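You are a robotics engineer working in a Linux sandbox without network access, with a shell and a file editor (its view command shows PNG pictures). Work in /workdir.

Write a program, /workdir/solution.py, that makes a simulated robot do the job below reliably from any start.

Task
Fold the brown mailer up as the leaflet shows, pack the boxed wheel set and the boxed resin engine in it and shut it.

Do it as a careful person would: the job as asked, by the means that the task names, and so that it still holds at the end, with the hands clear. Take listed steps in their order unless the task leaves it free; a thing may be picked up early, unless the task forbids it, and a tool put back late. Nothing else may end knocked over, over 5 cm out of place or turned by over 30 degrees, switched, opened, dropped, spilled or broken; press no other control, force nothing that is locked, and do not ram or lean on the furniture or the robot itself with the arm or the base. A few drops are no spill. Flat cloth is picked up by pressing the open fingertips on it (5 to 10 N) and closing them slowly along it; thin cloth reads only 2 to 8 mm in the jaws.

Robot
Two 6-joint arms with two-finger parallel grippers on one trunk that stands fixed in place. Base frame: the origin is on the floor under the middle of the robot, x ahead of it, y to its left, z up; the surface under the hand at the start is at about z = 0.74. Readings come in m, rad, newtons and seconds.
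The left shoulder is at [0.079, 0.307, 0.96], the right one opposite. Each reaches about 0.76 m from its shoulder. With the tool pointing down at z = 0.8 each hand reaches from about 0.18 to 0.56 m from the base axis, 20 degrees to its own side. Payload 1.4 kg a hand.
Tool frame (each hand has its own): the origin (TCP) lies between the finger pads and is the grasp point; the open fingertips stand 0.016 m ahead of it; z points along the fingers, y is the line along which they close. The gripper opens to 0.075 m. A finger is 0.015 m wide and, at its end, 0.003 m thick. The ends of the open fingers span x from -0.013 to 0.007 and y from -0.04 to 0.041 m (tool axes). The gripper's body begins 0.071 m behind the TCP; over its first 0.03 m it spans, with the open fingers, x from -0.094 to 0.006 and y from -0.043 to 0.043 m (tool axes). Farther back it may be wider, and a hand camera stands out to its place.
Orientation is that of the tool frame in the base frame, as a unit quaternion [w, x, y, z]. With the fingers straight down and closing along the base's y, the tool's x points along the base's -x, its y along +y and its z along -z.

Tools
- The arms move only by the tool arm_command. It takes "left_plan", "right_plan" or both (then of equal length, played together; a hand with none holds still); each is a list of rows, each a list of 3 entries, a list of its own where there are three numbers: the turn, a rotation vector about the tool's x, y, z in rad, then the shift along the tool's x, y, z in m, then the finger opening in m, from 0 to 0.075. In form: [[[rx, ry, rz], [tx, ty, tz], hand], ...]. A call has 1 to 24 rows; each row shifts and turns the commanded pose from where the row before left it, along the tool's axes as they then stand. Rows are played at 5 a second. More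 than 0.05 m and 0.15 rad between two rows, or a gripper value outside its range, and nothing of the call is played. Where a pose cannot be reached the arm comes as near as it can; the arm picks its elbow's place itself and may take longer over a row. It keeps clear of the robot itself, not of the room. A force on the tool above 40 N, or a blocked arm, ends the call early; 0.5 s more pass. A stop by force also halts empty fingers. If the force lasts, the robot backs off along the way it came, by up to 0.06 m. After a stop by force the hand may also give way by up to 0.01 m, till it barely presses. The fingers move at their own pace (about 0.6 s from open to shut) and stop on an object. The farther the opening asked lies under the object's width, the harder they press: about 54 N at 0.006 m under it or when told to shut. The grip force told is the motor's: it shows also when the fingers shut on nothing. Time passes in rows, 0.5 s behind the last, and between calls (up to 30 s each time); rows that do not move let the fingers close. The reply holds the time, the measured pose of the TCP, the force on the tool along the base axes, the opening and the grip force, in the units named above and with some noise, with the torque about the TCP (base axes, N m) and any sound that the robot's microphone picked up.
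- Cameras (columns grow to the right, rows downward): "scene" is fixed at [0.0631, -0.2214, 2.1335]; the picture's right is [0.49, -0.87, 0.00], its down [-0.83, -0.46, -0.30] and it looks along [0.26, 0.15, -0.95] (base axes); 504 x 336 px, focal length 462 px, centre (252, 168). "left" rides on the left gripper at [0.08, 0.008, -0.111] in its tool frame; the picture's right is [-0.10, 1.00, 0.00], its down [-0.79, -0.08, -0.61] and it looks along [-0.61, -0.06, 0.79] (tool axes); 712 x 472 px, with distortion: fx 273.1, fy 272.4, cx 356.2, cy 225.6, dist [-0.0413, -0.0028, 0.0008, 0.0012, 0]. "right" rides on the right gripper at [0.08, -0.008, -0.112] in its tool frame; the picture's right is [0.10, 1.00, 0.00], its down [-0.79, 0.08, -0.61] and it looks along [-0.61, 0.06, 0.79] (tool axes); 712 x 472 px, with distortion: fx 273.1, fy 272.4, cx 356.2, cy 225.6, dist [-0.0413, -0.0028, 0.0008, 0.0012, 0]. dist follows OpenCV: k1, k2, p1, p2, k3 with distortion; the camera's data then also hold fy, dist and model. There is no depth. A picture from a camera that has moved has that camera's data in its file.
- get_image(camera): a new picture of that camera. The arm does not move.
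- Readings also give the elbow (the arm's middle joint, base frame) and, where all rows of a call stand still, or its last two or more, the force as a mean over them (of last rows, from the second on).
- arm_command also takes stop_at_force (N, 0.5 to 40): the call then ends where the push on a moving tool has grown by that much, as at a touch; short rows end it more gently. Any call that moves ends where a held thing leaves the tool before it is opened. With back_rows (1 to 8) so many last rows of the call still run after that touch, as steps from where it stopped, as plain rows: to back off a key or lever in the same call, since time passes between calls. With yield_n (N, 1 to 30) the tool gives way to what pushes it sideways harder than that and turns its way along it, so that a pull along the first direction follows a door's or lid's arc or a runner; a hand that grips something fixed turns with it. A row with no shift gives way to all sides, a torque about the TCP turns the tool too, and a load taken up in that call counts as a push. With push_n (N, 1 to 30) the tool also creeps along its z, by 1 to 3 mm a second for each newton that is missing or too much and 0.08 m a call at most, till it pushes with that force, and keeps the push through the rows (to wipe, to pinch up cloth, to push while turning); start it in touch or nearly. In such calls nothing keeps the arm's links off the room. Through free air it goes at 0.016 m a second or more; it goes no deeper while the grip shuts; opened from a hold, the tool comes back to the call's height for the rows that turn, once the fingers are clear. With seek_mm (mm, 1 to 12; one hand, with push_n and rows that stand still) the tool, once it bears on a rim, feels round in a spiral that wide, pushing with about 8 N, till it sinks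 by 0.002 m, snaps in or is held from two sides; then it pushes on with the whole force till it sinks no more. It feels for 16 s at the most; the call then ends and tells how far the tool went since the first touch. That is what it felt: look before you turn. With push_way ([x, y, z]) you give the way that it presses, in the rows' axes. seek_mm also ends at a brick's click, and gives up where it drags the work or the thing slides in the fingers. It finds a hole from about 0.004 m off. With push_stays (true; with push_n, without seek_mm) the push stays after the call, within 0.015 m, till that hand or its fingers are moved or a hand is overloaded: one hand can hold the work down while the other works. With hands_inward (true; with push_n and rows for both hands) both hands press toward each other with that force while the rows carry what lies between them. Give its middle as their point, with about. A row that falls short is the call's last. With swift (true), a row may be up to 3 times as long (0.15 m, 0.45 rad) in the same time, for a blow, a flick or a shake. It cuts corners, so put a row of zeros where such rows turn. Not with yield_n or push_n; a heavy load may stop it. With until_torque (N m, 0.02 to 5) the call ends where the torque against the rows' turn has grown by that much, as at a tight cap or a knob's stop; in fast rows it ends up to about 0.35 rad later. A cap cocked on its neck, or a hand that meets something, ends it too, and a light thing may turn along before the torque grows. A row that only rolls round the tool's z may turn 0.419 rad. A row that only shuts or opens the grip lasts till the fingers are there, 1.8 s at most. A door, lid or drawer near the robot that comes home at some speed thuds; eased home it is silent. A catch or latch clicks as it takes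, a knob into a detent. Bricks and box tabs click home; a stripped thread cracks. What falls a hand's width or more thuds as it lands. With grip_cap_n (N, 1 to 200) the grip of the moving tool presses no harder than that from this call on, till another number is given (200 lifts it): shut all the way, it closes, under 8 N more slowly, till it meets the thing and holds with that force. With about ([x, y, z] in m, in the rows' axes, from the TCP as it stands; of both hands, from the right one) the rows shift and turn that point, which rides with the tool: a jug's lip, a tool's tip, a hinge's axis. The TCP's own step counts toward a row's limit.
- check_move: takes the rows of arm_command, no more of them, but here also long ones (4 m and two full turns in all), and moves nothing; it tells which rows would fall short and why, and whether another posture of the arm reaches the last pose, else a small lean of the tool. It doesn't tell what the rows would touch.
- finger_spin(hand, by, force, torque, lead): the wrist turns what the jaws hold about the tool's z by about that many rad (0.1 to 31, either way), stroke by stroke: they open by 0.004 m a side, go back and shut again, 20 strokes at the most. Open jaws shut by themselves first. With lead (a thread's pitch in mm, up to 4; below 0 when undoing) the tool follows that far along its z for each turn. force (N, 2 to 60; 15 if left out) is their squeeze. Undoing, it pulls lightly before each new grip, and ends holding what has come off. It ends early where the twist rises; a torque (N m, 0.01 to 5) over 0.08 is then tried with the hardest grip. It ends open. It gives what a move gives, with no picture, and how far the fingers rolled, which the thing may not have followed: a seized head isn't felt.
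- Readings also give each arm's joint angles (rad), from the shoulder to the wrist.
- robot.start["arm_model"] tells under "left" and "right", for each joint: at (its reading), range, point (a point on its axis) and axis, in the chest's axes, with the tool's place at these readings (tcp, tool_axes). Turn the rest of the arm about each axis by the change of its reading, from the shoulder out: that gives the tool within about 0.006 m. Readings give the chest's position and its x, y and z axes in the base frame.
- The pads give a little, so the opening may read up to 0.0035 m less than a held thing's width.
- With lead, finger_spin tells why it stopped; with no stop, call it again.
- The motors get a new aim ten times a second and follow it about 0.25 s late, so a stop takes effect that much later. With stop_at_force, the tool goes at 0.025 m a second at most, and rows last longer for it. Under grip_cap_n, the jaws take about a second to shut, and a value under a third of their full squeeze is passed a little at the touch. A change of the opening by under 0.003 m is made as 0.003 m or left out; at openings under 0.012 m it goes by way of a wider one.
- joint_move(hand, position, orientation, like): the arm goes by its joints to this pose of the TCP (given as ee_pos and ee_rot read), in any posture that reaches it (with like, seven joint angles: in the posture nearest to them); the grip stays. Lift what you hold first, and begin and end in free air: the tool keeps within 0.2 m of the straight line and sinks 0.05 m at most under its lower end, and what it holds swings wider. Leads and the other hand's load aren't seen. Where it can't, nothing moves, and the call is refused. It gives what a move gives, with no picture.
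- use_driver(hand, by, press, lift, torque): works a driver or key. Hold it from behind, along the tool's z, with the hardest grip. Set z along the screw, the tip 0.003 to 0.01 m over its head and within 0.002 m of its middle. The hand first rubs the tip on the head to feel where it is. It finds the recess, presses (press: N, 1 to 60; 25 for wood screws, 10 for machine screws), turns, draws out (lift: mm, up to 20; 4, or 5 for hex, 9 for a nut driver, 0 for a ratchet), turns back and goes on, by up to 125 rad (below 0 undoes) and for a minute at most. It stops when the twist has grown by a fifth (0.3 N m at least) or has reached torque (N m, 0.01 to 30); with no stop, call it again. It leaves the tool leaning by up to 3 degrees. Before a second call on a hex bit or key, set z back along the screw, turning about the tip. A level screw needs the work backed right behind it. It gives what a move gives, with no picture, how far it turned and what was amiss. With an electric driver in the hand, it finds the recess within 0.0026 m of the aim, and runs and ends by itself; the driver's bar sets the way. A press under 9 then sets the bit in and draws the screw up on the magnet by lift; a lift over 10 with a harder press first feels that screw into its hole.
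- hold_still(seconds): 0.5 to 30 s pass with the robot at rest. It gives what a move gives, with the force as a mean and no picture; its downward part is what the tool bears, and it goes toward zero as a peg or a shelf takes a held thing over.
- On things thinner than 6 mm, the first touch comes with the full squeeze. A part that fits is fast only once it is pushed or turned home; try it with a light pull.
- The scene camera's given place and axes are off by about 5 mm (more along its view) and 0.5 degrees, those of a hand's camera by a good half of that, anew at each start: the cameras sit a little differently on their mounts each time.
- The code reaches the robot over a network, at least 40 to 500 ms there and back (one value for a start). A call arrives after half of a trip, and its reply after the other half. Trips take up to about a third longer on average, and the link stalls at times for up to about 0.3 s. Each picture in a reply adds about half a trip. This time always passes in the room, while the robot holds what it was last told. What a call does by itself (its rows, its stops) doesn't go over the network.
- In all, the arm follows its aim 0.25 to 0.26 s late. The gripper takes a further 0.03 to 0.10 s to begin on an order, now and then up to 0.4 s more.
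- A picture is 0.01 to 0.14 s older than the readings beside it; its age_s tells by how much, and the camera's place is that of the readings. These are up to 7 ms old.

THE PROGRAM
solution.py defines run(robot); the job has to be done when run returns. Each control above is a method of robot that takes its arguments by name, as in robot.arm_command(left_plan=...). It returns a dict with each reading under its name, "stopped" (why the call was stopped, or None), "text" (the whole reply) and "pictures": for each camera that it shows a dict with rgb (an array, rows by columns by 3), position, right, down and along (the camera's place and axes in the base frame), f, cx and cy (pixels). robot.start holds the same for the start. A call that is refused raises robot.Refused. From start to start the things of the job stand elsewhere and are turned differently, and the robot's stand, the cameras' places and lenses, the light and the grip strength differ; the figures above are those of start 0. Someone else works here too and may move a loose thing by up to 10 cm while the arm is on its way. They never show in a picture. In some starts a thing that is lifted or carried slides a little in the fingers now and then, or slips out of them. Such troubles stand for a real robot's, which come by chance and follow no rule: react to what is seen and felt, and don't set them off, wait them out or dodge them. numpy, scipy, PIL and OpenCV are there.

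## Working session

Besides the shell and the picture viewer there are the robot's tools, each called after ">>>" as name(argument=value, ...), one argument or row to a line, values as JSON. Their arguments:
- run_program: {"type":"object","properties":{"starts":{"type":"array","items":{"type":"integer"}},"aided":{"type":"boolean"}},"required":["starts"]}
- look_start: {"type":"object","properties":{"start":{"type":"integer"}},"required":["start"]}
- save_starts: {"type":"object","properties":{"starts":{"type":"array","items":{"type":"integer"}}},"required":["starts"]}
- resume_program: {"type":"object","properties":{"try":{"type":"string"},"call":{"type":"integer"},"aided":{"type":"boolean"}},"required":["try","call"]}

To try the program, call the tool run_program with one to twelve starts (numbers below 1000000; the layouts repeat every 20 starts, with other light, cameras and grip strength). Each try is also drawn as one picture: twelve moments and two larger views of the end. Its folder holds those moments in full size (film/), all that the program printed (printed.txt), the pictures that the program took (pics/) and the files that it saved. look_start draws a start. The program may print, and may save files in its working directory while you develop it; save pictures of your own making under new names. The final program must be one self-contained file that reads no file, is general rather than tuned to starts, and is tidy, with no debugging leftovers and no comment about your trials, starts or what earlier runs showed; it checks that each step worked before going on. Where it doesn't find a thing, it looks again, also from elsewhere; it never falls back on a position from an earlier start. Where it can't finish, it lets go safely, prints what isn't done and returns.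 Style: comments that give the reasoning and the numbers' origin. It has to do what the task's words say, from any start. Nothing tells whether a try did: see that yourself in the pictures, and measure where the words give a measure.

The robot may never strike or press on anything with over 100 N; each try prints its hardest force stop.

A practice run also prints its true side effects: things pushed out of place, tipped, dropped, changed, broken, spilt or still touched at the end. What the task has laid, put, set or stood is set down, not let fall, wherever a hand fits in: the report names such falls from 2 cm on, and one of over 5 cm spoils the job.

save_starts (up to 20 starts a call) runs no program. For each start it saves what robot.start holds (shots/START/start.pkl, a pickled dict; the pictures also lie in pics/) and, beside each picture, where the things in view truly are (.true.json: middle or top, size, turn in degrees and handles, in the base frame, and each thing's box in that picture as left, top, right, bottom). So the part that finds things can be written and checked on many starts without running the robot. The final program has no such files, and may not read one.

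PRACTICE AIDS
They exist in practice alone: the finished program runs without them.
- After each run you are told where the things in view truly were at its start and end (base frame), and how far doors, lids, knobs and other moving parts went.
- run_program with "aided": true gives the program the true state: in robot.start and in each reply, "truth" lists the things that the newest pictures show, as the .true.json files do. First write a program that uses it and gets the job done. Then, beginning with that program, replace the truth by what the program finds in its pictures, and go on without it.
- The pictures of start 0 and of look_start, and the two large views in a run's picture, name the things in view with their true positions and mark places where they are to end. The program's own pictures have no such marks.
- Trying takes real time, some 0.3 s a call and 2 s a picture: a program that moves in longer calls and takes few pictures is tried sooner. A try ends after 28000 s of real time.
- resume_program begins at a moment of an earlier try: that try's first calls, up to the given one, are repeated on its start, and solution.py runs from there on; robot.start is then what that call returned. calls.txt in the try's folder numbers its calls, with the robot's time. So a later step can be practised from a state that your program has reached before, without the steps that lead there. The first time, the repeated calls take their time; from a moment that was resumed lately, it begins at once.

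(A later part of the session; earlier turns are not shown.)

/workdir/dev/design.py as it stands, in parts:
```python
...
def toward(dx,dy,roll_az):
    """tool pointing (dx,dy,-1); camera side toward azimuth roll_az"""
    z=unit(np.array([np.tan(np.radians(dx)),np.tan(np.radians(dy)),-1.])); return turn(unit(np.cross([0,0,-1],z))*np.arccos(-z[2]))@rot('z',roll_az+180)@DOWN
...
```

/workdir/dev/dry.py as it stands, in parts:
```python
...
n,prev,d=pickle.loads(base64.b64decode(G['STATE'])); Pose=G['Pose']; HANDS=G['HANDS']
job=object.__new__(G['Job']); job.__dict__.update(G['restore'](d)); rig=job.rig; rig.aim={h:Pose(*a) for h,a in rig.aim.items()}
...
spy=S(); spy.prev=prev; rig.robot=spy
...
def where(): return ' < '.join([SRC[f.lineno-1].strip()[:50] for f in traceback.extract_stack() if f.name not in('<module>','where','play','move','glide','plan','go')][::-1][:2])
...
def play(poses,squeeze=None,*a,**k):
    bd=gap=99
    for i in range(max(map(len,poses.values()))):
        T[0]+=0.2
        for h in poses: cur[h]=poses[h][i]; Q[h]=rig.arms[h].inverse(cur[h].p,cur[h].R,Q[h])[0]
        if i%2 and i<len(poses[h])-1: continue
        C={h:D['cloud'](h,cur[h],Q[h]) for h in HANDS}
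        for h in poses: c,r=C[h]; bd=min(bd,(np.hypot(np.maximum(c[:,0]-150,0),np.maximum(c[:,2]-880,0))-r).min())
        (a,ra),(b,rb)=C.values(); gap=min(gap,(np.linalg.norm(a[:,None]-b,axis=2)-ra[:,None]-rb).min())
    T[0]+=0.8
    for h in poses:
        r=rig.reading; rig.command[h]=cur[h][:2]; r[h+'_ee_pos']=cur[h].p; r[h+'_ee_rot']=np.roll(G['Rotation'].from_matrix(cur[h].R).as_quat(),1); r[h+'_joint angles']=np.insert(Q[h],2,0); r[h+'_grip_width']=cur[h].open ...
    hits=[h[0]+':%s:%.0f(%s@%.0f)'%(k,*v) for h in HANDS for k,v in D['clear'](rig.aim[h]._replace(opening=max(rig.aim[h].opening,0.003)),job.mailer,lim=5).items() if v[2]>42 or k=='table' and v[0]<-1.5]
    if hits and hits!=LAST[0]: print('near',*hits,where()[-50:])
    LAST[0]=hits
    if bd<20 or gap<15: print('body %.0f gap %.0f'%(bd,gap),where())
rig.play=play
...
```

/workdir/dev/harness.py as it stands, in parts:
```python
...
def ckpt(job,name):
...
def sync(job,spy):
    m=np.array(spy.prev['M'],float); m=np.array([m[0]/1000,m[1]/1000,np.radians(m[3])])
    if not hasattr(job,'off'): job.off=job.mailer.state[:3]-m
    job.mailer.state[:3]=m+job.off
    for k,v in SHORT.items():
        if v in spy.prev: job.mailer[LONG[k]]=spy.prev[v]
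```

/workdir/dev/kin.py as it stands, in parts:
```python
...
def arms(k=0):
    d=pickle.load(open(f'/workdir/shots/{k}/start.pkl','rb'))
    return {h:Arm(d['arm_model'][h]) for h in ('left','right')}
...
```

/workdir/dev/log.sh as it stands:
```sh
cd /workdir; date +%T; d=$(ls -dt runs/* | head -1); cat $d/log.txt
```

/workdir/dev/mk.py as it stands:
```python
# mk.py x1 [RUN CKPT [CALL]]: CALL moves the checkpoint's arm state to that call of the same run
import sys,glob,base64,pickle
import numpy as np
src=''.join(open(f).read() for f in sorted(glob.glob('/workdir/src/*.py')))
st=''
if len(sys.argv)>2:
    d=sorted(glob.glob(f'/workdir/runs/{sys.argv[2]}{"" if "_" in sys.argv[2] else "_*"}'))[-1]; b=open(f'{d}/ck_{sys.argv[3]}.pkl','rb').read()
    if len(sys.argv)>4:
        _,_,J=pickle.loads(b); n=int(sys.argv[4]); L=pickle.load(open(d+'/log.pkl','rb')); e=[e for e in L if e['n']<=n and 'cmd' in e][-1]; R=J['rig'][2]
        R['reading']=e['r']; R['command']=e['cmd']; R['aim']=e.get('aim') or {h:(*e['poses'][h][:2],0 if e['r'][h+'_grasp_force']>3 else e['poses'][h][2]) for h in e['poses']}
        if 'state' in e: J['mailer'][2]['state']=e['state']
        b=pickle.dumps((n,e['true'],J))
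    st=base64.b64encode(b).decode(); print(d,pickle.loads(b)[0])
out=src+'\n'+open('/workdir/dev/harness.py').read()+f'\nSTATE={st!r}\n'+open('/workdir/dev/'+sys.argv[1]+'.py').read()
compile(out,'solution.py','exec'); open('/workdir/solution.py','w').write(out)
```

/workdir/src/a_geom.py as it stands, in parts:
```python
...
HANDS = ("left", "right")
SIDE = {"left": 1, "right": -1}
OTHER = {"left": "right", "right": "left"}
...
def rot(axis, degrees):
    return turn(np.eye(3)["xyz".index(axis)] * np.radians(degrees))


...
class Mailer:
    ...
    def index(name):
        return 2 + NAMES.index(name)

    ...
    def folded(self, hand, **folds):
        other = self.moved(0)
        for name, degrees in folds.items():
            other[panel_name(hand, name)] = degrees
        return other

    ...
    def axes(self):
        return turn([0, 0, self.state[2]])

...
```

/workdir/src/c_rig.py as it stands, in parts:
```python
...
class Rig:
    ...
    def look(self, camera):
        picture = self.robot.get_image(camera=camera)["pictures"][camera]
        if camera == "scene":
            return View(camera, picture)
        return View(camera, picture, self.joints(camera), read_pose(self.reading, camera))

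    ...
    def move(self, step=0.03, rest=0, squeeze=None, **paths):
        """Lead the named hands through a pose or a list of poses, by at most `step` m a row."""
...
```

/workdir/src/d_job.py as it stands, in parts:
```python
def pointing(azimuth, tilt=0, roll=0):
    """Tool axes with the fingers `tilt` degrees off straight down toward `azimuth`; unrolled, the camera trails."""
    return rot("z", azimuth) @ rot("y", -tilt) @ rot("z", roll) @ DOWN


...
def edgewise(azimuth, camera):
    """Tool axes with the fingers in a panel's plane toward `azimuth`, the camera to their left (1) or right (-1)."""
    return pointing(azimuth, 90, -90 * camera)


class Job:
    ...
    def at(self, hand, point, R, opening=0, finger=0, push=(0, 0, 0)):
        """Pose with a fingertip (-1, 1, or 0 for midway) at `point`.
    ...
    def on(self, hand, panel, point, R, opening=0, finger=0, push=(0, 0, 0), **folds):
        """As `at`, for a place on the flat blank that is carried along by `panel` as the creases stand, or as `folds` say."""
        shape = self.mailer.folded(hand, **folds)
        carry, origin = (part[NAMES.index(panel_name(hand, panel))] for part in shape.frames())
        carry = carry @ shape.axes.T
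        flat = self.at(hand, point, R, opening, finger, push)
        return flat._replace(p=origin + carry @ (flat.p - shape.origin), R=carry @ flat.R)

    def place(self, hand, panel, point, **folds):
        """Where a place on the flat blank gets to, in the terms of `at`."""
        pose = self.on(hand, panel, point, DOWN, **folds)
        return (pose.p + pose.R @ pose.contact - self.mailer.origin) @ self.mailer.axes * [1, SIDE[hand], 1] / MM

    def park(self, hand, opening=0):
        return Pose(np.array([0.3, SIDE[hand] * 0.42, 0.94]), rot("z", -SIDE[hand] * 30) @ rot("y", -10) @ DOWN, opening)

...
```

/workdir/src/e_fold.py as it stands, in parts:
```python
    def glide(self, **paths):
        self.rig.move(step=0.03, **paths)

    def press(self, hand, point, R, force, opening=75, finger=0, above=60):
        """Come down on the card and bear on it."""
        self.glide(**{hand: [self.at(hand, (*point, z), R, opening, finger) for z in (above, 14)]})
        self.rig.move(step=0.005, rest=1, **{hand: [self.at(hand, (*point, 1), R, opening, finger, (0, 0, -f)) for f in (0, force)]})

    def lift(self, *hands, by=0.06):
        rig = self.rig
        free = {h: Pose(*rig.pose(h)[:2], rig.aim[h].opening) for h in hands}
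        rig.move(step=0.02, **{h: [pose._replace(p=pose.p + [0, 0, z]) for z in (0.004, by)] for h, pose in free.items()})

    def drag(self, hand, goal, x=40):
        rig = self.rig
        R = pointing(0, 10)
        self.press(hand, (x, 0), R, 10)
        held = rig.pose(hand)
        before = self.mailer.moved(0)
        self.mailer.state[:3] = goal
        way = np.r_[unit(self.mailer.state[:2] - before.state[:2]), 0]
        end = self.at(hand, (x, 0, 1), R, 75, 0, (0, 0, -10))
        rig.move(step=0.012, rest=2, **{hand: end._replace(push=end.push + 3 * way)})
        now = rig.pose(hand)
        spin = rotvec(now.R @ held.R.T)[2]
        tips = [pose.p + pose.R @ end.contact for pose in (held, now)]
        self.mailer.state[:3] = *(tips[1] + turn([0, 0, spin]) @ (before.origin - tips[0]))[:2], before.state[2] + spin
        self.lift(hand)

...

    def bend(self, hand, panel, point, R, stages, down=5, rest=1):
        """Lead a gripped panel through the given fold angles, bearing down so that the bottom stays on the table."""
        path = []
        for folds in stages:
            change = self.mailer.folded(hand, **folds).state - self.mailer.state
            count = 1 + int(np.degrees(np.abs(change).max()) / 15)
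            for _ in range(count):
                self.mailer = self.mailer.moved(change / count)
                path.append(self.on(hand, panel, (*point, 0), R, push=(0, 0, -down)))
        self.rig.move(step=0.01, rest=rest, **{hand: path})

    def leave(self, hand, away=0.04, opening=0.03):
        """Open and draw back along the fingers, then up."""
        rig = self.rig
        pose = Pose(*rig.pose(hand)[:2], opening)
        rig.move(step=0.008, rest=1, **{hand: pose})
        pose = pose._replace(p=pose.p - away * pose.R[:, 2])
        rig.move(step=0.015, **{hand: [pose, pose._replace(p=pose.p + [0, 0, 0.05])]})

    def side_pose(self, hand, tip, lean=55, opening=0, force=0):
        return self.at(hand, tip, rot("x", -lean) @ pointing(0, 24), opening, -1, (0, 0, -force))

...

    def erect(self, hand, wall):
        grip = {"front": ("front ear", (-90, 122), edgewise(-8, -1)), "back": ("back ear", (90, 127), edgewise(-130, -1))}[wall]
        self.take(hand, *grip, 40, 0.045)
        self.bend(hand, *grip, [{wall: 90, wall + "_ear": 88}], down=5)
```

View /workdir/v/a.png

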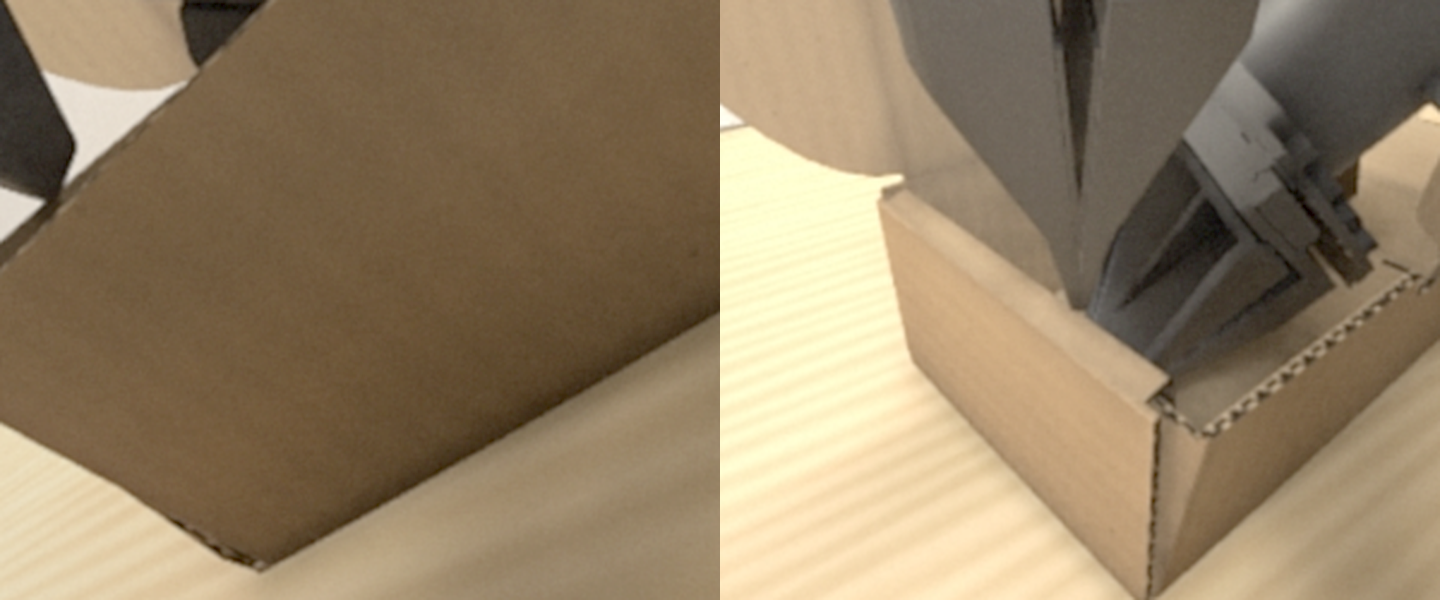

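```bash
cd /workdir && cat > dev/x1.py <<'E'
def experiment(job,spy):
    rig=job.rig; at=job.at; h,o='left','right'
    spy.verbose=True; sync(job,spy)
    def Q(y,z,f=0): return at(o,(-7,-y,z),rot("x",-48)@pointing(0,24),0,0,(0,-f,0))
    def S(z,f=0): return at(h,(-22,86,z),toward(18,-14,145),0,0,(0,0,-f))
    rig.move(step=0.004,rest=2,**{o:[Q(72,24,2),Q(78,24,3)]})
    rig.move(step=0.004,rest=2,**{o:Q(86,22,4.5)})
    for f in(12,16,20,24,28,32):
        rig.move(step=0.004,rest=4,**{h:S(65,f)})
        if spy.prev['lt']>82: break
    rig.look(h)
    ckpt(job,'pressed')
    rig.move(step=0.004,rest=2,**{o:Q(86,22,8)})
    job.lift(h)
    rig.move(step=0.006,**{o:[Q(84,22),Q(70,25)]})
E
python3 dev/mk.py x1 063 pressed 251 && python3 dev/dry.py | cut -c1-40
```

```text
/workdir/runs/063_start16 251
body 24 gap 11 rig.move(step=0.004,rest=
body 44 gap 7 rig.move(step=0.004,rest=2
body 35 gap 6 rig.move(step=0.004,rest=4
body 29 gap 7 rig.move(step=0.004,rest=4
body 24 gap 8 rig.move(step=0.004,rest=4
body 19 gap 10 rig.move(step=0.004,rest=
body 14 gap 4 rig.move(step=0.004,rest=4
body 9 gap 4 rig.move(step=0.004,rest=4,
body 45 gap 2 rig.move(step=0.004,rest=2
body 6 gap 1 rig.move(step=0.02, **{h: [
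dry ok, 23 s
```

```bash
cd /workdir && sed -i 's/rot("x",-48)/rot("x",-54)/' dev/x1.py && python3 dev/mk.py x1 063 pressed 251 && python3 dev/dry.py | cut -c1-40
```

```text
/workdir/runs/063_start16 251
body 44 gap 13 rig.move(step=0.004,rest=
body 35 gap 9 rig.move(step=0.004,rest=4
body 29 gap 4 rig.move(step=0.004,rest=4
body 24 gap 4 rig.move(step=0.004,rest=4
body 19 gap 10 rig.move(step=0.004,rest=
body 14 gap 7 rig.move(step=0.004,rest=4
body 9 gap 4 rig.move(step=0.004,rest=4,
body 44 gap 3 rig.move(step=0.004,rest=2
body 6 gap 2 rig.move(step=0.02, **{h: [
dry ok, 23 s
```

>>> resume_program(
  try="063_start16",
  call=251,
  aided=true,
)

```text
start 16: the program ran to its end; ended at 584 s after 12 calls; force stops 0; side effects: none; picture: runs/064_start16/film.png
truly, at the start (base frame, m): brown mailer middle [0.39, -0.045, 0.741], turned -90.0 degrees; boxed wheel set middle [0.571, 0.189, 0.749], turned -130.0 degrees; brown mailer inside top [0.394, -0.045, 0.743], turned -90.0 degrees; boxed resin engine middle [0.573, -0.282, 0.749], turned -49.0 degrees; brown mailer right inner wall middle [0.39, -0.239, 0.741], turned to 0.0 degrees (shut 90.0, open 0.0); brown mailer right wall top middle [0.39, -0.205, 0.741], turned to 0.0 degrees (shut 90.0, open 0.0); brown mailer right front ear middle [0.303, -0.16, 0.741], turned to -0.0 degrees (shut 90.0, open 0.0); brown mailer left inner wall middle [0.389, 0.149, 0.741], turned to 0.0 degrees (shut 90.0, open 0.0); folded blue t-shirt middle [0.56, 0.653, 0.771], turned -89.0 degrees; brown mailer right outer wall middle [0.39, -0.17, 0.741], turned to -0.0 degrees (shut 90.0, open 0.0); folded blue t-shirt middle [0.563, 0.657, 0.75], turned -91.0 degrees; brown mailer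 left wall top middle [0.389, 0.115, 0.741], turned to 0.0 degrees (shut 90.0, open 0.0)
truly, at the end (base frame, m): brown mailer middle [0.344, -0.015, 0.741], turned -89.0 degrees; boxed wheel set middle [0.571, 0.189, 0.749], turned -130.0 degrees; brown mailer inside top [0.348, -0.015, 0.743], turned -89.0 degrees; boxed resin engine middle [0.573, -0.282, 0.749], turned -49.0 degrees; brown mailer front wall middle [0.281, -0.016, 0.772], turned to 78.6 degrees (shut 90.0, open 0.0); brown mailer back wall middle [0.408, -0.014, 0.772], turned to 76.7 degrees (shut 90.0, open 0.0); brown mailer left inner wall middle [0.342, 0.09, 0.806], turned to 74.6 degrees (shut 90.0, open 0.0); brown mailer left front ear middle [0.304, 0.08, 0.776], turned to 77.4 degrees (shut 90.0, open 0.0); brown mailer left back ear middle [0.382, 0.082, 0.776], turned to 75.9 degrees (shut 90.0, open 0.0); brown mailer left outer wall middle [0.342, 0.099, 0.766], turned to 50.2 degrees (shut 90.0, open 0.0); brown mailer left wall top middle [0.341, 0.119, 0.793], turned to 37.1 degrees (shut 90.0, open 0.0); brown mailer lid middle [0.429, -0.013, 0.856], turned to -1.1 degrees (shut 90.0, open 0.0); brown mailer left lid wing middle [0.431, 0.092, 0.855], turned to -11.5 degrees (shut 90.0, open 0.0); brown mailer right front ear middle [0.304, -0.12, 0.775], turned to 55.1 degrees (shut 90.0, open 0.0); brown mailer right back ear middle [0.388, -0.115, 0.776], turned to 64.6 degrees (shut 90.0, open 0.0); brown mailer right outer wall middle [0.347, -0.14, 0.742], turned to 0.6 degrees (shut 90.0, open 0.0)
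truly, parts that move: brown mailer right inner wall turns from 90 (shut) to 0 (open) degrees: 0 at the start, 0 to 0 on the way, 0 at the end; brown mailer right wall top turns from 90 (shut) to 0 (open) degrees: 0 at the start, 0 to 0 on the way, 0 at the end; brown mailer right front ear turns from 90 (shut) to 0 (open) degrees: -0 at the start, -0 to 55.1 on the way, 55.1 at the end; brown mailer left inner wall turns from 90 (shut) to 0 (open) degrees: 0 at the start, 0 to 118.6 on the way, 74.6 at the end; brown mailer right outer wall turns from 90 (shut) to 0 (open) degrees: -0 at the start, -0 to 0.6 on the way, 0.6 at the end; brown mailer left wall top turns from 90 (shut) to 0 (open) degrees: 0 at the start, 0 to 71.3 on the way, 37.1 at the end; brown mailer left outer wall turns from 90 (shut) to 0 (open) degrees: 90 at the start, 50.2 to 90 on the way, 50.2 at the end; brown mailer left front ear turns from 90 (shut) to 0 (open) degrees: 89.5 at the start, 77.4 to 89.5 on the way, 77.4 at the end
```

```bash
cd /workdir && sh dev/log.sh
```

```text
18:27:27
252  R -13,-67,7 F-0.7,-3.8,1.8 M=(352,-57,1,3,0) lt=60 li=95 lo=89 lfe=89 B=81 
253  R -13,-73,6 F0.1,-7.4,0.2 M=(353,-55,0,3,0) li=100 
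254  L -22,89,65 F0.2,-0.6,-12.9 M=(353,-55,1,3,0) 
255  L -22,90,65 F0.1,-0.5,-16.8 M=(353,-55,0,3,0) 
256  L -22,90,64 F-0.1,-0.3,-20.3 M=(353,-55,1,3,0) lt=62 li=99 
257  L -23,91,61 F-0.3,-0.0,-23.0 lt=67 li=96 
258  L -25,94,58 F-0.7,0.4,-25.5 lt=69 li=95 
259  L -26,95,58 F-0.7,0.5,-29.6 lt=70 li=93 
260 pic left  
CKPT pressed 260
261  R -13,-76,6 F-0.6,-8.2,1.9 lt=71 li=94 F=82 B=82 
262  L -21,96,117 F-0.4,-0.3,0.1 M=(344,-15,0,1,0) lfe=77 F=79 li=75 lo=50 B=77 lt=37 
263  R -9,-68,23 F-0.1,-1.2,-1.4  
CKPT end 263
```

```bash
cd /workdir && cat > dev/x1.py <<'E'
def experiment(job,spy):
    rig=job.rig; at=job.at; h,o='left','right'
    spy.verbose=True; sync(job,spy)
    def P(z,w,f=0): return at(h,(-5,90,z),pointing(0,24),w,0,(0,0,-f))
    def Q(y,z,w,f=0): return at(o,(-3,-y,z),rot('x',-48)@pointing(0,24),w,1,(0,0,-f))
    def S(z,f=0): return at(h,(-22,87,z),toward(18,-16,145),0,0,(0,0,-f))
    rig.move(step=0.006,rest=1,**{h:P(29,0,3)}); sync(job,spy)
    rig.move(step=0.01,**{o:[Q(50,20,15),Q(69,10,15)]})
    rig.move(step=0.004,rest=2,**{o:[Q(69,4,15),Q(69,4,15,10)]})
    rig.move(step=0.004,rest=2,**{o:Q(69,4,24,10)})
    ckpt(job,'in')
    rig.move(step=0.006,rest=2,**{h:P(30,22)})
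    rig.move(step=0.01,**{h:[P(85,22),S(85)]})
    rig.move(step=0.004,rest=2,**{h:[S(69),S(67,8)]})
    w=24
    while spy.prev['lt']+spy.prev['li']<178 and w<40:
        w+=3.5; rig.move(step=0.004,rest=3,**{o:Q(69,4,w,10)})
    ckpt(job,'ridge')
    for f in(14,20,24,28,32):
        rig.move(step=0.004,rest=4,**{h:S(65,f)})
        if spy.prev['lt']>82: break
    rig.look(h)
    ckpt(job,'pressed')
    job.lift(h)
    rig.move(step=0.006,rest=2,**{o:Q(69,4,10,10)})
E
python3 dev/mk.py x1 061 in 242 && python3 dev/dry.py | cut -c1-60
```

```text
/workdir/runs/061_start16 242
near l:L:5(palm@82) l:lw:5(palm@81) r:L:5(palm@81) r:T:5(pal
near l:L:5(palm@82) l:lw:5(palm@81) r:B:2(palm@84) r:L:2(pal
body 43 gap 12 rig.move(step=0.01,**{o:[Q(50,20,15),Q(69,10,
near l:L:5(palm@82) l:lw:5(palm@81) r:B:2(palm@83) r:L:2(pal
body 16 gap 13 rig.move(step=0.004,rest=2,**{o:[Q(69,4,15),Q
body 16 gap 51 rig.move(step=0.004,rest=2,**{o:Q(69,4,24,10)
near l:L:5(palm@81) l:lw:5(palm@82) r:B:2(palm@83) r:L:2(pal
near r:B:2(palm@83) r:L:2(palm@84) rig.move(step=0.01,**{h:[
body 15 gap 56 rig.move(step=0.004,rest=4,**{h:S(65,f)})
body 10 gap 56 rig.move(step=0.004,rest=4,**{h:S(65,f)})
body 5 gap 58 rig.move(step=0.004,rest=4,**{h:S(65,f)})
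body 4 gap 56 rig.move(step=0.02, **{h: [pose._replace(p=pos
body 15 gap 96 rig.move(step=0.006,rest=2,**{o:Q(69,4,10,10)
dry ok, 31 s
```

>>> resume_program(
  try="061_start16",
  call=242,
  aided=true,
)

```text
start 16: the program ran to its end; ended at 572 s after 15 calls; force stops 0; side effects: swap mailer is still touched; picture: runs/065_start16/film.png
truly, at the start (base frame, m): brown mailer middle [0.39, -0.045, 0.741], turned -90.0 degrees; boxed wheel set middle [0.571, 0.189, 0.749], turned -130.0 degrees; brown mailer inside top [0.394, -0.045, 0.743], turned -90.0 degrees; boxed resin engine middle [0.573, -0.282, 0.749], turned -49.0 degrees; brown mailer right inner wall middle [0.39, -0.239, 0.741], turned to 0.0 degrees (shut 90.0, open 0.0); brown mailer right wall top middle [0.39, -0.205, 0.741], turned to 0.0 degrees (shut 90.0, open 0.0); brown mailer right front ear middle [0.303, -0.16, 0.741], turned to -0.0 degrees (shut 90.0, open 0.0); brown mailer left inner wall middle [0.389, 0.149, 0.741], turned to 0.0 degrees (shut 90.0, open 0.0); folded blue t-shirt middle [0.56, 0.653, 0.771], turned -89.0 degrees; brown mailer right outer wall middle [0.39, -0.17, 0.741], turned to -0.0 degrees (shut 90.0, open 0.0); folded blue t-shirt middle [0.563, 0.657, 0.75], turned -91.0 degrees; brown mailer left wall top middle [0.389, 0.115, 0.741], turned to 0.0 degrees (shut 90.0, open 0.0)
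truly, at the end (base frame, m): brown mailer middle [0.353, -0.062, 0.741], turned -86.0 degrees; boxed wheel set middle [0.571, 0.189, 0.749], turned -130.0 degrees; brown mailer inside top [0.357, -0.061, 0.743], turned -86.0 degrees; boxed resin engine middle [0.573, -0.282, 0.749], turned -49.0 degrees; brown mailer left outer wall middle [0.347, 0.032, 0.773], turned to 89.5 degrees (shut 90.0, open 0.0); brown mailer left front ear middle [0.315, 0.026, 0.773], turned to 89.5 degrees (shut 90.0, open 0.0); brown mailer left wall top middle [0.347, 0.029, 0.804], turned to 91.7 degrees (shut 90.0, open 0.0); brown mailer front wall middle [0.295, -0.065, 0.773], turned to 87.7 degrees (shut 90.0, open 0.0); brown mailer back wall middle [0.411, -0.058, 0.773], turned to 87.6 degrees (shut 90.0, open 0.0); brown mailer left lid wing middle [0.413, 0.047, 0.859], turned to -11.5 degrees (shut 90.0, open 0.0); brown mailer lid middle [0.415, -0.058, 0.859], turned to -1.2 degrees (shut 90.0, open 0.0); brown mailer tuck flap middle [0.42, -0.057, 0.942], turned to 0.2 degrees (shut 90.0, open 0.0); brown mailer right back ear middle [0.394, -0.16, 0.773], turned to 64.7 degrees (shut 90.0, open 0.0); brown mailer right front ear middle [0.322, -0.168, 0.772], turned to 55.1 degrees (shut 90.0, open 0.0); brown mailer right outer wall middle [0.361, -0.186, 0.742], turned to 0.6 degrees (shut 90.0, open 0.0); brown mailer right lid wing middle [0.422, -0.163, 0.86], turned to -1.1 degrees (shut 90.0, open 0.0)
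truly, parts that move: brown mailer right inner wall turns from 90 (shut) to 0 (open) degrees: 0 at the start, 0 to 13.8 on the way, 13.8 at the end; brown mailer right wall top turns from 90 (shut) to 0 (open) degrees: 0 at the start, -1.4 to 0 on the way, -1.4 at the end; brown mailer right front ear turns from 90 (shut) to 0 (open) degrees: -0 at the start, -0 to 64.7 on the way, 55.1 at the end; brown mailer left inner wall turns from 90 (shut) to 0 (open) degrees: 0 at the start, 0 to 123.2 on the way, 87.6 at the end; brown mailer right outer wall turns from 90 (shut) to 0 (open) degrees: -0 at the start, -0 to 0.8 on the way, 0.6 at the end; brown mailer left wall top turns from 90 (shut) to 0 (open) degrees: 0 at the start, 0 to 93 on the way, 91.7 at the end; brown mailer left outer wall turns from 90 (shut) to 0 (open) degrees: 90.5 at the start, 89.5 to 90.5 on the way, 89.5 at the end; brown mailer left front ear turns from 90 (shut) to 0 (open) degrees: 90 at the start, 89.5 to 90 on the way, 89.5 at the end
```

```bash
cd /workdir && sh dev/log.sh
```

```text
18:35:23
243  L -6,86,29|-6,94,29 F0.1,-0.2,-3.4 g8/54 M=(348,-64,1,2,1) 
244  R -5,-78,20|-6,-68,8 F-0.2,-0.2,-0.1 g15/0 M=(351,-62,1,3,1) lt=58 
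245  R -5,-77,13|-5,-67,3 F-0.4,-0.4,-10.4 g15/0 M=(352,-61,1,3,0) 
246  R -5,-82,20|-5,-67,2 F0.0,-0.8,-11.1 g23/0 M=(353,-61,1,3,0) 
CKPT in 246
247  L -5,81,30|-5,103,30 F-0.0,-0.5,-0.4 g22/0 M=(353,-62,0,4,0) li=120 lt=56 B=84 L=-1 
248  L -21,87,85 F0.1,-0.2,-0.1  
249  L -22,89,67 F0.1,-0.3,-8.3 li=117 lt=59 
250  R -5,-85,22|-5,-67,2 F-0.1,-0.7,-11.0 g27/0 li=119 lt=60 
CKPT ridge 250
251  L -22,90,65 F0.1,-0.4,-14.9 li=115 lt=65 
252  L -23,90,64 F0.1,-0.4,-20.5 li=109 lt=71 
253  L -24,93,61 F-0.3,0.2,-23.1 li=101 lt=80 F=83 {'heard': 'click, click'}
254  L -26,95,56 F-0.9,0.9,-24.5 li=88 lt=93 F=88 B=88 
255 pic left  
CKPT pressed 255
256  L -26,93,117 F0.3,0.0,-0.4 li=87 
257  R -4,-73,9|-4,-67,2 F-0.3,-0.4,-11.0 g10/0 li=88 lt=92 
CKPT end 257
```

```bash
cd /workdir && for r in 047 048; do echo == $r; cut -c1-130 runs/${r}_start16/log.txt | tail -22; done; grep -n heard runs/065_start16/printed.txt | head -2; python3 - <<'E'
import pickle
L=pickle.load(open('/workdir/runs/065_start16/log.pkl','rb'))
print([e for e in L if e['n']==253][0]['r']['text'][-300:])
E
```

```text
== 047
199  L -5,196,15 F0.7,-1.1,-0.0 M=(350,-53,1,1,0) li=31 lt=3 lo=3 
200  L -4,185,41 F0.5,-0.4,0.9 li=34 lt=5 lo=13 
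201  L -3,154,81|-3,183,40 F0.6,-1.7,0.6 g50/0 li=53 lt=6 lo=5 
202  L 4,108,102|5,137,61 F0.1,-2.0,0.3 g50/0 li=93 lt=13 lo=14 
203  L -5,64,95|-4,91,53 F0.5,-0.1,0.4 g50/0 M=(350,-54,0,1,0) lo=0 li=56 lt=-1 
204  L 1,58,79|2,92,51 F0.1,-0.1,0.5 g44/0 li=55 
205  L -2,60,65|-2,93,46 F0.3,-0.6,-0.5 g38/0  
206  L -3,63,52|-2,93,41 F0.0,-0.4,-0.3 g32/0  
207  L -4,68,44|-3,93,37 F0.1,-0.2,-0.3 g25/0  
208  L -3,77,37|-3,93,34 F0.2,-0.2,-0.4 g17/0  
209  L -4,83,32|-4,93,31 F-0.1,-0.0,-0.2 g10/0  
210 pic left  
211  L -4,89,32 F0.1,-0.3,-0.3  
212 pic left  
213  L -4,74,33|-4,104,32 F0.3,-0.5,-0.8 g30/0  
214  L -8,74,101|-8,104,100 F-0.1,-0.2,-0.0 g30/0 L=-2 
215  R -3,73,2|-3,123,3 F-0.0,-0.9,-1.7 g50/0 M=(352,-49,0,0,0) rfe=51 rbe=65 rt=0 B=77 L=-1 
216  R -8,71,62|-7,122,62 F0.2,-0.5,-1.7 g50/0  
217  R -8,72,124|-7,122,124 F0.3,-0.2,-1.1 g50/0  
218  L -48,476,184 F0.1,-0.1,-0.6 R -67,364,181 F-0.1,-0.2,1.6  
219 pic scene  
CKPT end 219
== 048
220  R -30,75,30|-32,115,30 F0.6,0.3,2.3 g40/0 rfe=65 lfe=87 F=80 
221  R -23,73,112|-25,113,112 F-0.1,0.4,1.0 g40/0 lo=80 F=79 B=65 
222  R 14,105,87|29,141,80 F-0.4,-0.1,0.4 g40/0 M=(342,-59,0,3,0) li=95 
223  R 31,90,49|46,127,42 F0.0,-0.3,-0.5 g40/0  
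224  R 40,107,46 F0.1,0.1,-0.6 g2/57 M=(343,-59,0,3,0) rbe=64 lbe=84 
225  R 17,94,35 F2.6,0.1,-8.6 g2/57 M=(342,-59,0,3,0) rbe=87 lbe=89 B=90 
226 pic left M=(343,-59,0,3,0) 
CKPT erect 226
227  L -3,68,59|-3,102,41 F0.1,-1.9,-5.1 g38/1 M=(342,-59,0,3,0) lt=9 li=105 lo=81 lfe=92 
228  L -3,64,56|-3,95,44 F0.8,-1.9,-7.1 g33/20 lt=-2 li=116 lo=90 lfe=108 lbe=90 
229  L -2,68,57|-2,94,50 F2.6,-4.3,-13.7 g27/21 lt=0 lfe=107 
230  L -2,69,56|-2,93,51 F3.1,-3.5,-14.5 g25/46 lt=-8 li=124 lfe=104 lbe=91 
231  L -1,70,55|-1,93,53 F3.2,-1.6,-14.0 g23/48 M=(343,-60,0,3,0) li=129 lfe=100 lbe=94 
232  L -1,82,50|-1,92,49 F2.3,-2.5,-12.8 g10/48 M=(343,-61,0,3,0) lt=34 li=130 lfe=90 lbe=91 
233 pic left  
234  L 1,68,53|1,98,51 F0.1,0.1,-0.9 g30/1 M=(344,-60,1,3,0) lt=20 li=108 lo=85 lfe=88 lbe=89 
235  L -7,73,119|-7,103,118 F-0.4,-0.3,-0.1 g30/0 M=(342,-62,1,4,0) rbe=88 li=75 lt=14 lfe=77 lbe=87 
236  R 13,79,33|14,119,33 F0.4,0.2,-1.2 g40/0 M=(342,-61,0,3,0) rbe=65 rfe=63 lbe=76 B=77 
237  R -9,76,104|-8,116,103 F0.6,-0.0,-1.2 g40/0 lo=49 
238  L -24,483,185 F0.1,0.1,-1.0 R -72,356,182 F-0.0,-0.1,1.3  
239 pic scene  
CKPT end 239
ght_joint angles: [0.593, 0.663, 0.0, 2.429, -0.806, 1.203, 0.932]
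right_elbow: [0.211, -0.1979, 1.168]
left joints allow a turn about the tool's z of: [2.269, -1.92]
chest position: [-0.0002, -0.0001, 0.9599]
chest axes: [[1.0, 0.0, 0.0004], [0.0, 1.0, 0.0], [-0.0004, 0.0, 1.0]]
heard: click, click
```

```bash
cd /workdir && python3 - <<'E'
s=open('src/e_fold.py').read()
a=s.index('    def side_pose'); b=s.index('    def erect')
s=s[:a]+'''    def raise_side(self, hand):
        rig = self.rig
        grip = ("inner", (-15, 190), edgewise(-68, -1))
        under = [self.at(hand, (-15, y, z), rot("x", 35) @ grip[2], 30, 1) for y, z in ((245, 80), (245, 14), (240, 8), (192, 8))]
        self.glide(**{hand: under[:2]})
        self.mailer = self.mailer.folded(hand, outer=6, top=2, inner=33)
        rig.move(step=0.008, rest=2, squeeze=200, **{hand: under[2:] + [self.on(hand, "inner", (-15, 190, 0), grip[2], w) for w in (16, 0)]})
        self.bend(hand, *grip, [dict(outer=30, top=4, inner=55), dict(outer=92, top=4, inner=25)], down=0, rest=12)
        self.bend(hand, *grip, [dict(outer=52, top=2, inner=28)], down=0)
        self.leave(hand, 0.04, 0.05)

    def pinching(self, hand, outer, top, inner, force=0):
        folds = dict(outer=outer, top=top, inner=inner)
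        tip = self.place(hand, "inner", (-5, 197, -np.interp(top + inner, (60, 130), (4.4, 1.4))), **folds)
        _, across, up = (self.place(hand, "outer", (-5, 130, -1.4), **folds) - tip) * [1, 1, -1]
        lean = min(57, np.degrees(np.arctan2(up, across)))
        pose = self.at(hand, tip, rot("x", -lean) @ pointing(0, 24), np.hypot(up, across), -1, (0, -force, 0))
        return pose._replace(contact=pose.contact * [1, 0, 1])

'''+s[b:]
open('src/e_fold.py','w').write(s)
E
cat > dev/x1.py <<'E'
def experiment(job,spy):
    rig=job.rig; at=job.at
    spy.verbose=True; sync(job,spy)
    for h in('right','left'):
        o=OTHER[h]
        job.glide(**{k:job.park(k) for k in HANDS})
        job.press(o,(0,52),pointing(-90,25),15,60,above=130); sync(job,spy)
        job.raise_side(h)
        if h=='right': job.lift(o,by=0.12)
    ckpt(job,'raised'); sync(job,spy)
    P=job.pinching(h,48,2,25); out=job.mailer.axes[:,1]*SIDE[h]
    job.glide(**{h:[P._replace(p=P.p+0.05*out+[0,0,0.05]),P._replace(p=P.p+0.03*out)]})
    for a in((48,2,25),(70,4,40,1),(88,6,55,2),(89,8,70,2.5),(90,8,82,3)):
        rig.move(step=0.01,**{h:job.pinching(h,*a)})
    ckpt(job,'up')
    for a in((90,10,100,3),(90,13,115,3),(90,20,128,3),(90,35,130,3),(90,55,123,2)):
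        rig.move(step=0.006,**{h:job.pinching(h,*a)})
    rig.move(step=0.004,rest=5,**{h:job.pinching(h,90,55,123)._replace(opening=0)})
    rig.look(h)
E
python3 dev/mk.py x1 041 end && python3 dev/dry.py | cut -c1-110
```

```text
/workdir/runs/041_start16 190
body 37 gap -0 self.rig.move(step=0.01, rest=rest, **{hand: path} < self.bend(hand, *grip, [dict(outer=30, top
near r:ri:-1(rod@133) job.press(o,(0,52),pointing(-90,25),15,60,above=13
near r:ri:-2(rod@145) job.press(o,(0,52),pointing(-90,25),15,60,above=13
body 30 gap -52 self.rig.move(step=0.01, rest=rest, **{hand: path} < self.bend(hand, *grip, [dict(outer=30, to
body 45 gap -33 self.rig.move(step=0.01, rest=rest, **{hand: path} < self.bend(hand, *grip, [dict(outer=52, to
near l:li:4(f-1@46) r:ri:-2(rod@145) rig.move(step=0.01,**{h:job.pinching(h,*a)})
near r:ri:-2(rod@145) rig.move(step=0.01,**{h:job.pinching(h,*a)})
near l:li:-8(palm@94) r:ri:-2(rod@145) rig.move(step=0.01,**{h:job.pinching(h,*a)})
near l:lt:-1(u+1@47) l:li:-11(palm@97) r:ri:-2(rod@145) rig.move(step=0.01,**{h:job.pinching(h,*a)})
near l:li:-13(palm@99) r:ri:-2(rod@145) rig.move(step=0.006,**{h:job.pinching(h,*a)})
near l:li:-12(palm@98) r:ri:-2(rod@145) rig.move(step=0.006,**{h:job.pinching(h,*a)})
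near l:li:0(palm@93) r:ri:-2(rod@145) rig.move(step=0.006,**{h:job.pinching(h,*a)})
near r:ri:-2(rod@145) rig.move(step=0.006,**{h:job.pinching(h,*a)})
body 43 gap -13 rig.move(step=0.006,**{h:job.pinching(h,*a)})
body 41 gap -9 rig.move(step=0.004,rest=5,**{h:job.pinching(h,90,
dry ok, 83 s
```

```bash
cd /workdir && sed -i 's/dict(outer=92, top=4, inner=25)/dict(outer=92, top=2, inner=16)/' src/e_fold.py && sed -i "s/job.press(o,(0,52),pointing(-90,25),15,60,above=130)/job.press(o,(-3,30),rot('x',-28)@pointing(0,24),15,0,above=130)/" dev/x1.py && python3 dev/mk.py x1 041 end && python3 dev/dry.py | grep -v "near l:l" | cut -c1-110
```

```text
/workdir/runs/041_start16 190
near l:table:-2(f+1@0) l:lfe:-7(palm@95) job.press(o,(-3,30),rot('x',-28)@pointing(0,24),15
body 6 gap 99 self.rig.move(step=0.005, rest=1, **{hand: [self.a < job.press(o,(-3,30),rot('x',-28)@pointing(0
body 2 gap 99 rig.move(step=0.02, **{h: [pose._replace(p=pose.p  < if h=='right': job.lift(o,by=0.12)
near r:rfe:-0(palm@86) job.press(o,(-3,30),rot('x',-28)@pointing(0,24),15
near r:table:-2(f-1@0) r:rfe:-7(palm@95) job.press(o,(-3,30),rot('x',-28)@pointing(0,24),15
body 2 gap 99 self.rig.move(step=0.005, rest=1, **{hand: [self.a < job.press(o,(-3,30),rot('x',-28)@pointing(0
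near r:table:-2(f-1@0) r:rfe:-7(palm@95) rig.move(step=0.01,**{h:job.pinching(h,*a)})
near r:table:-2(f-1@0) r:rfe:-7(palm@95) rig.move(step=0.006,**{h:job.pinching(h,*a)})
dry ok, 83 s
```

```bash
cd /workdir && sed -i "s/job.press(o,(-3,30),rot('x',-28)@pointing(0,24),15,0,above=130)/job.press(o,(-6,8),rot('x',-25)@pointing(0,21),15,0,above=130)/" dev/x1.py && python3 dev/mk.py x1 041 end && python3 dev/dry.py | grep -v "near l:l[it]" | cut -c1-110
```

```text
/workdir/runs/041_start16 190
near l:table:-2(f+1@0) job.press(o,(-6,8),rot('x',-25)@pointing(0,21),15,
body 14 gap 99 self.rig.move(step=0.005, rest=1, **{hand: [self.a < job.press(o,(-6,8),rot('x',-25)@pointing(0
body 10 gap 99 rig.move(step=0.02, **{h: [pose._replace(p=pose.p  < if h=='right': job.lift(o,by=0.12)
near r:table:-2(f-1@0) job.press(o,(-6,8),rot('x',-25)@pointing(0,21),15,
body 7 gap 99 self.rig.move(step=0.005, rest=1, **{hand: [self.a < job.press(o,(-6,8),rot('x',-25)@pointing(0,
near r:table:-2(f-1@0) rig.move(step=0.01,**{h:job.pinching(h,*a)})
near r:table:-2(f-1@0) rig.move(step=0.006,**{h:job.pinching(h,*a)})
dry ok, 84 s
```

>>> resume_program(
  try="041_start16",
  call=190,
  aided=true,
)

```text
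start 16: the program ran to its end; ended at 483 s after 14 calls; force stops 0; side effects: swap mailer is still touched; picture: runs/066_start16/film.png
truly, at the start (base frame, m): brown mailer middle [0.39, -0.045, 0.741], turned -90.0 degrees; boxed wheel set middle [0.571, 0.189, 0.749], turned -130.0 degrees; brown mailer inside top [0.394, -0.045, 0.743], turned -90.0 degrees; boxed resin engine middle [0.573, -0.282, 0.749], turned -49.0 degrees; brown mailer right inner wall middle [0.39, -0.239, 0.741], turned to 0.0 degrees (shut 90.0, open 0.0); brown mailer right wall top middle [0.39, -0.205, 0.741], turned to 0.0 degrees (shut 90.0, open 0.0); brown mailer right front ear middle [0.303, -0.16, 0.741], turned to -0.0 degrees (shut 90.0, open 0.0); brown mailer left inner wall middle [0.389, 0.149, 0.741], turned to 0.0 degrees (shut 90.0, open 0.0); folded blue t-shirt middle [0.56, 0.653, 0.771], turned -89.0 degrees; brown mailer right outer wall middle [0.39, -0.17, 0.741], turned to -0.0 degrees (shut 90.0, open 0.0); folded blue t-shirt middle [0.563, 0.657, 0.75], turned -91.0 degrees; brown mailer left wall top middle [0.389, 0.115, 0.741], turned to 0.0 degrees (shut 90.0, open 0.0)
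truly, at the end (base frame, m): brown mailer middle [0.344, -0.057, 0.741], turned -88.0 degrees; boxed wheel set middle [0.571, 0.189, 0.749], turned -130.0 degrees; brown mailer inside top [0.348, -0.057, 0.743], turned -88.0 degrees; boxed resin engine middle [0.573, -0.282, 0.749], turned -49.0 degrees; brown mailer front wall middle [0.276, -0.06, 0.771], turned to 68.6 degrees (shut 90.0, open 0.0); brown mailer back wall middle [0.413, -0.055, 0.771], turned to 66.7 degrees (shut 90.0, open 0.0); brown mailer right front ear middle [0.301, -0.159, 0.778], turned to 64.7 degrees (shut 90.0, open 0.0); brown mailer right outer wall middle [0.348, -0.175, 0.761], turned to 38.9 degrees (shut 90.0, open 0.0); brown mailer right back ear middle [0.395, -0.156, 0.778], turned to 64.7 degrees (shut 90.0, open 0.0); brown mailer left front ear middle [0.294, 0.042, 0.778], turned to 64.9 degrees (shut 90.0, open 0.0); brown mailer right wall top middle [0.349, -0.202, 0.783], turned to 1.4 degrees (shut 90.0, open 0.0); brown mailer left back ear middle [0.388, 0.045, 0.778], turned to 64.8 degrees (shut 90.0, open 0.0); brown mailer left outer wall middle [0.34, 0.068, 0.742], turned to 0.0 degrees (shut 90.0, open 0.0); brown mailer lid middle [0.448, -0.054, 0.85], turned to -0.8 degrees (shut 90.0, open 0.0); brown mailer right inner wall middle [0.35, -0.219, 0.813], turned to 22.2 degrees (shut 90.0, open 0.0); brown mailer right lid wing middle [0.452, -0.159, 0.85], turned to 0.2 degrees (shut 90.0, open 0.0)
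truly, parts that move: brown mailer right inner wall turns from 90 (shut) to 0 (open) degrees: 0 at the start, 0 to 63.5 on the way, 22.2 at the end; brown mailer right wall top turns from 90 (shut) to 0 (open) degrees: 0 at the start, -5.4 to 5.9 on the way, 1.4 at the end; brown mailer right front ear turns from 90 (shut) to 0 (open) degrees: -0 at the start, -5.9 to 115 on the way, 64.7 at the end; brown mailer left inner wall turns from 90 (shut) to 0 (open) degrees: 0 at the start, 0 to 57.3 on the way, 21 at the end; brown mailer right outer wall turns from 90 (shut) to 0 (open) degrees: -0 at the start, -2 to 75.7 on the way, 38.9 at the end; brown mailer left wall top turns from 90 (shut) to 0 (open) degrees: 0 at the start, -3.2 to 0.5 on the way, 0.4 at the end; brown mailer left front ear turns from 90 (shut) to 0 (open) degrees: -0 at the start, -5.9 to 115.3 on the way, 64.9 at the end; brown mailer left outer wall turns from 90 (shut) to 0 (open) degrees: -0 at the start, -0.3 to 0.7 on the way, 0 at the end
EXC
```

```bash
cd /workdir && sh dev/log.sh
```

```text
18:55:00
191  L -34,478,183 F0.0,0.2,0.0 R -65,362,186 F0.3,0.0,-1.6  
192  L -8,8,12 F-0.2,0.4,1.2  
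193  L -8,12,-1 F-0.4,-0.4,-14.8 M=(344,-57,0,2,0) 
194  R -18,230,39|-18,247,14 F1.4,-1.8,-1.7 g30/0  
195  R -13,190,26 F0.4,-3.5,-2.1 g2/57 ri=36 rt=5 ro=1 
196  R -11,94,102 F-1.3,-2.1,-1.3 g2/56 ri=32 rt=6 F=69 B=67 rfe=83 ro=76 rbe=83 
197  R -11,94,102 F-1.3,-2.1,-1.3 g2/57  
198  R -11,147,86 F0.3,-2.1,-3.0 g2/57 ri=34 rt=5 ro=45 rfe=67 rbe=65 
199  R -14,124,89|-14,174,84 F0.3,-0.2,-0.9 g50/0 ri=23 rt=2 rfe=65 ro=41 
200  R -29,129,177|-29,178,171 F0.6,-0.5,-1.6 g50/0 ri=22 ro=39 rt=1 
201  L -7,11,118 F-0.1,0.1,0.2  
202  L -33,478,183 F-0.1,-0.0,0.1 R -67,360,183 F0.1,-0.2,0.3  
203  R -8,10,14 F0.2,-0.7,-1.3  
204  R -11,13,-0 F0.3,-1.7,-17.6  {'right hand out of reach, approached as far as the arm can': "row 8 (row 8: the arm would meet the robot's body; short by 0.004 m and 0.017 rad)"}
[('experiment', "job.press(o,(-6,8),rot('x',-25)@pointing(0,21),15,0,above=13"), ('press', 'self.rig.move(step=0.005, rest=1, **{hand: [self.at(hand, (*'), ('move', 'self.play({h: rows + rows[-1:] * rest for h, rows in poses.i'), ('play', 'raise Trouble(f"a move ended early: {stop}")')] Trouble('a move ended early: right hand out of reach, approached as far as the arm can')
CKPT end 204
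```

```bash
cd /workdir && python3 - <<'E'
s=open('src/e_fold.py').read()
s=s.replace("[dict(outer=30, top=4, inner=55), dict(outer=92, top=2, inner=16)], down=0, rest=12)","[dict(outer=30, top=4, inner=45), dict(outer=102, top=0, inner=-2)], down=0, inward=2.5, rest=12)")
s=s.replace("[dict(outer=52, top=2, inner=28)]","[dict(outer=55, top=1, inner=18)]")
s=s.replace("stages, down=5, rest=1)","stages, down=5, inward=0, rest=1)").replace("R, push=(0, 0, -down)))","R, push=(0, -inward, -down)))")
s=s.replace('''    def drag(self, hand, goal, x=40):
        rig = self.rig
        R = pointing(0, 10)
        self.press(hand, (x, 0), R, 10)''','''    def anchor(self, hand):
        self.press(hand, (-12, 45), pointing(0, 21), 15, 40, above=130)

    def drag(self, hand, goal, x=40, tilt=10):
        rig = self.rig
        R = pointing(0, tilt)
        self.press(hand, (x, 0), R, 10, above=110)''').replace("before.state[2] + spin\n        self.lift(hand)","before.state[2] + spin\n        self.lift(hand, by=0.11)")
open('src/e_fold.py','w').write(s)
s=open('dev/dry.py').read()
s=s.replace("    bd=gap=99\n","    bd=gap=99; jm=(99,)\n").replace("        if i%2 and","        for h in poses: l=rig.arms[h].limits; m=np.degrees(np.minimum(Q[h]-l[:,0],l[:,1]-Q[h])); jm=min(jm,(round(m.min()),h[0]+str(m.argmin()+1)))\n        if i%2 and")
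s=s.replace("if bd<20 or gap<15: print('body %.0f gap %.0f'%(bd,gap),where())","if bd<20 or gap<15 or jm[0]<8: print('body %.0f gap %.0f'%(bd,gap),jm,where())").replace("v[0]<-1.5","v[0]<-3.5")
open('dev/dry.py','w').write(s)
s=open('dev/x1.py').read()
s=s.replace("job.press(o,(-6,8),rot('x',-25)@pointing(0,21),15,0,above=130)","job.anchor(o)").replace("    for h in('right','left'):","    job.drag('left',(0.40,0,0),-8,21); sync(job,spy)\n    for h in('right','left'):").replace("48,2,25","52,2,18").replace("(70,4,40,1)","(72,4,35,1)")
open('dev/x1.py','w').write(s)
E
python3 dev/mk.py x1 041 end && python3 dev/dry.py | grep -v "near l:l[it]" | cut -c1-110
```

```text
/workdir/runs/041_start16 190
body 89 gap 5 (40, 'r3') self.rig.move(step=0.01, rest=rest, **{hand: path} < self.bend(hand, *grip, [dict(out
body 99 gap -2 (48, 'l4') rig.move(step=0.006,**{h:job.pinching(h,*a)})
body 98 gap -0 (46, 'l4') rig.move(step=0.004,rest=5,**{h:job.pinching(h,90,
dry ok, 98 s
```

```bash
cd /workdir && sed -i 's/(-12, 45), pointing(0, 21), 15, 40/(-12, 57), pointing(0, 21), 15, 30/' src/e_fold.py && python3 dev/mk.py x1 041 end && python3 dev/dry.py | grep -v "near l:l[it]" | cut -c1-110
```

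```text
/workdir/runs/041_start16 190
body 89 gap 11 (40, 'r3') self.rig.move(step=0.01, rest=rest, **{hand: path} < self.bend(hand, *grip, [dict(ou
body 99 gap 5 (48, 'l4') rig.move(step=0.006,**{h:job.pinching(h,*a)})
body 98 gap 7 (46, 'l4') rig.move(step=0.004,rest=5,**{h:job.pinching(h,90,
dry ok, 98 s
```

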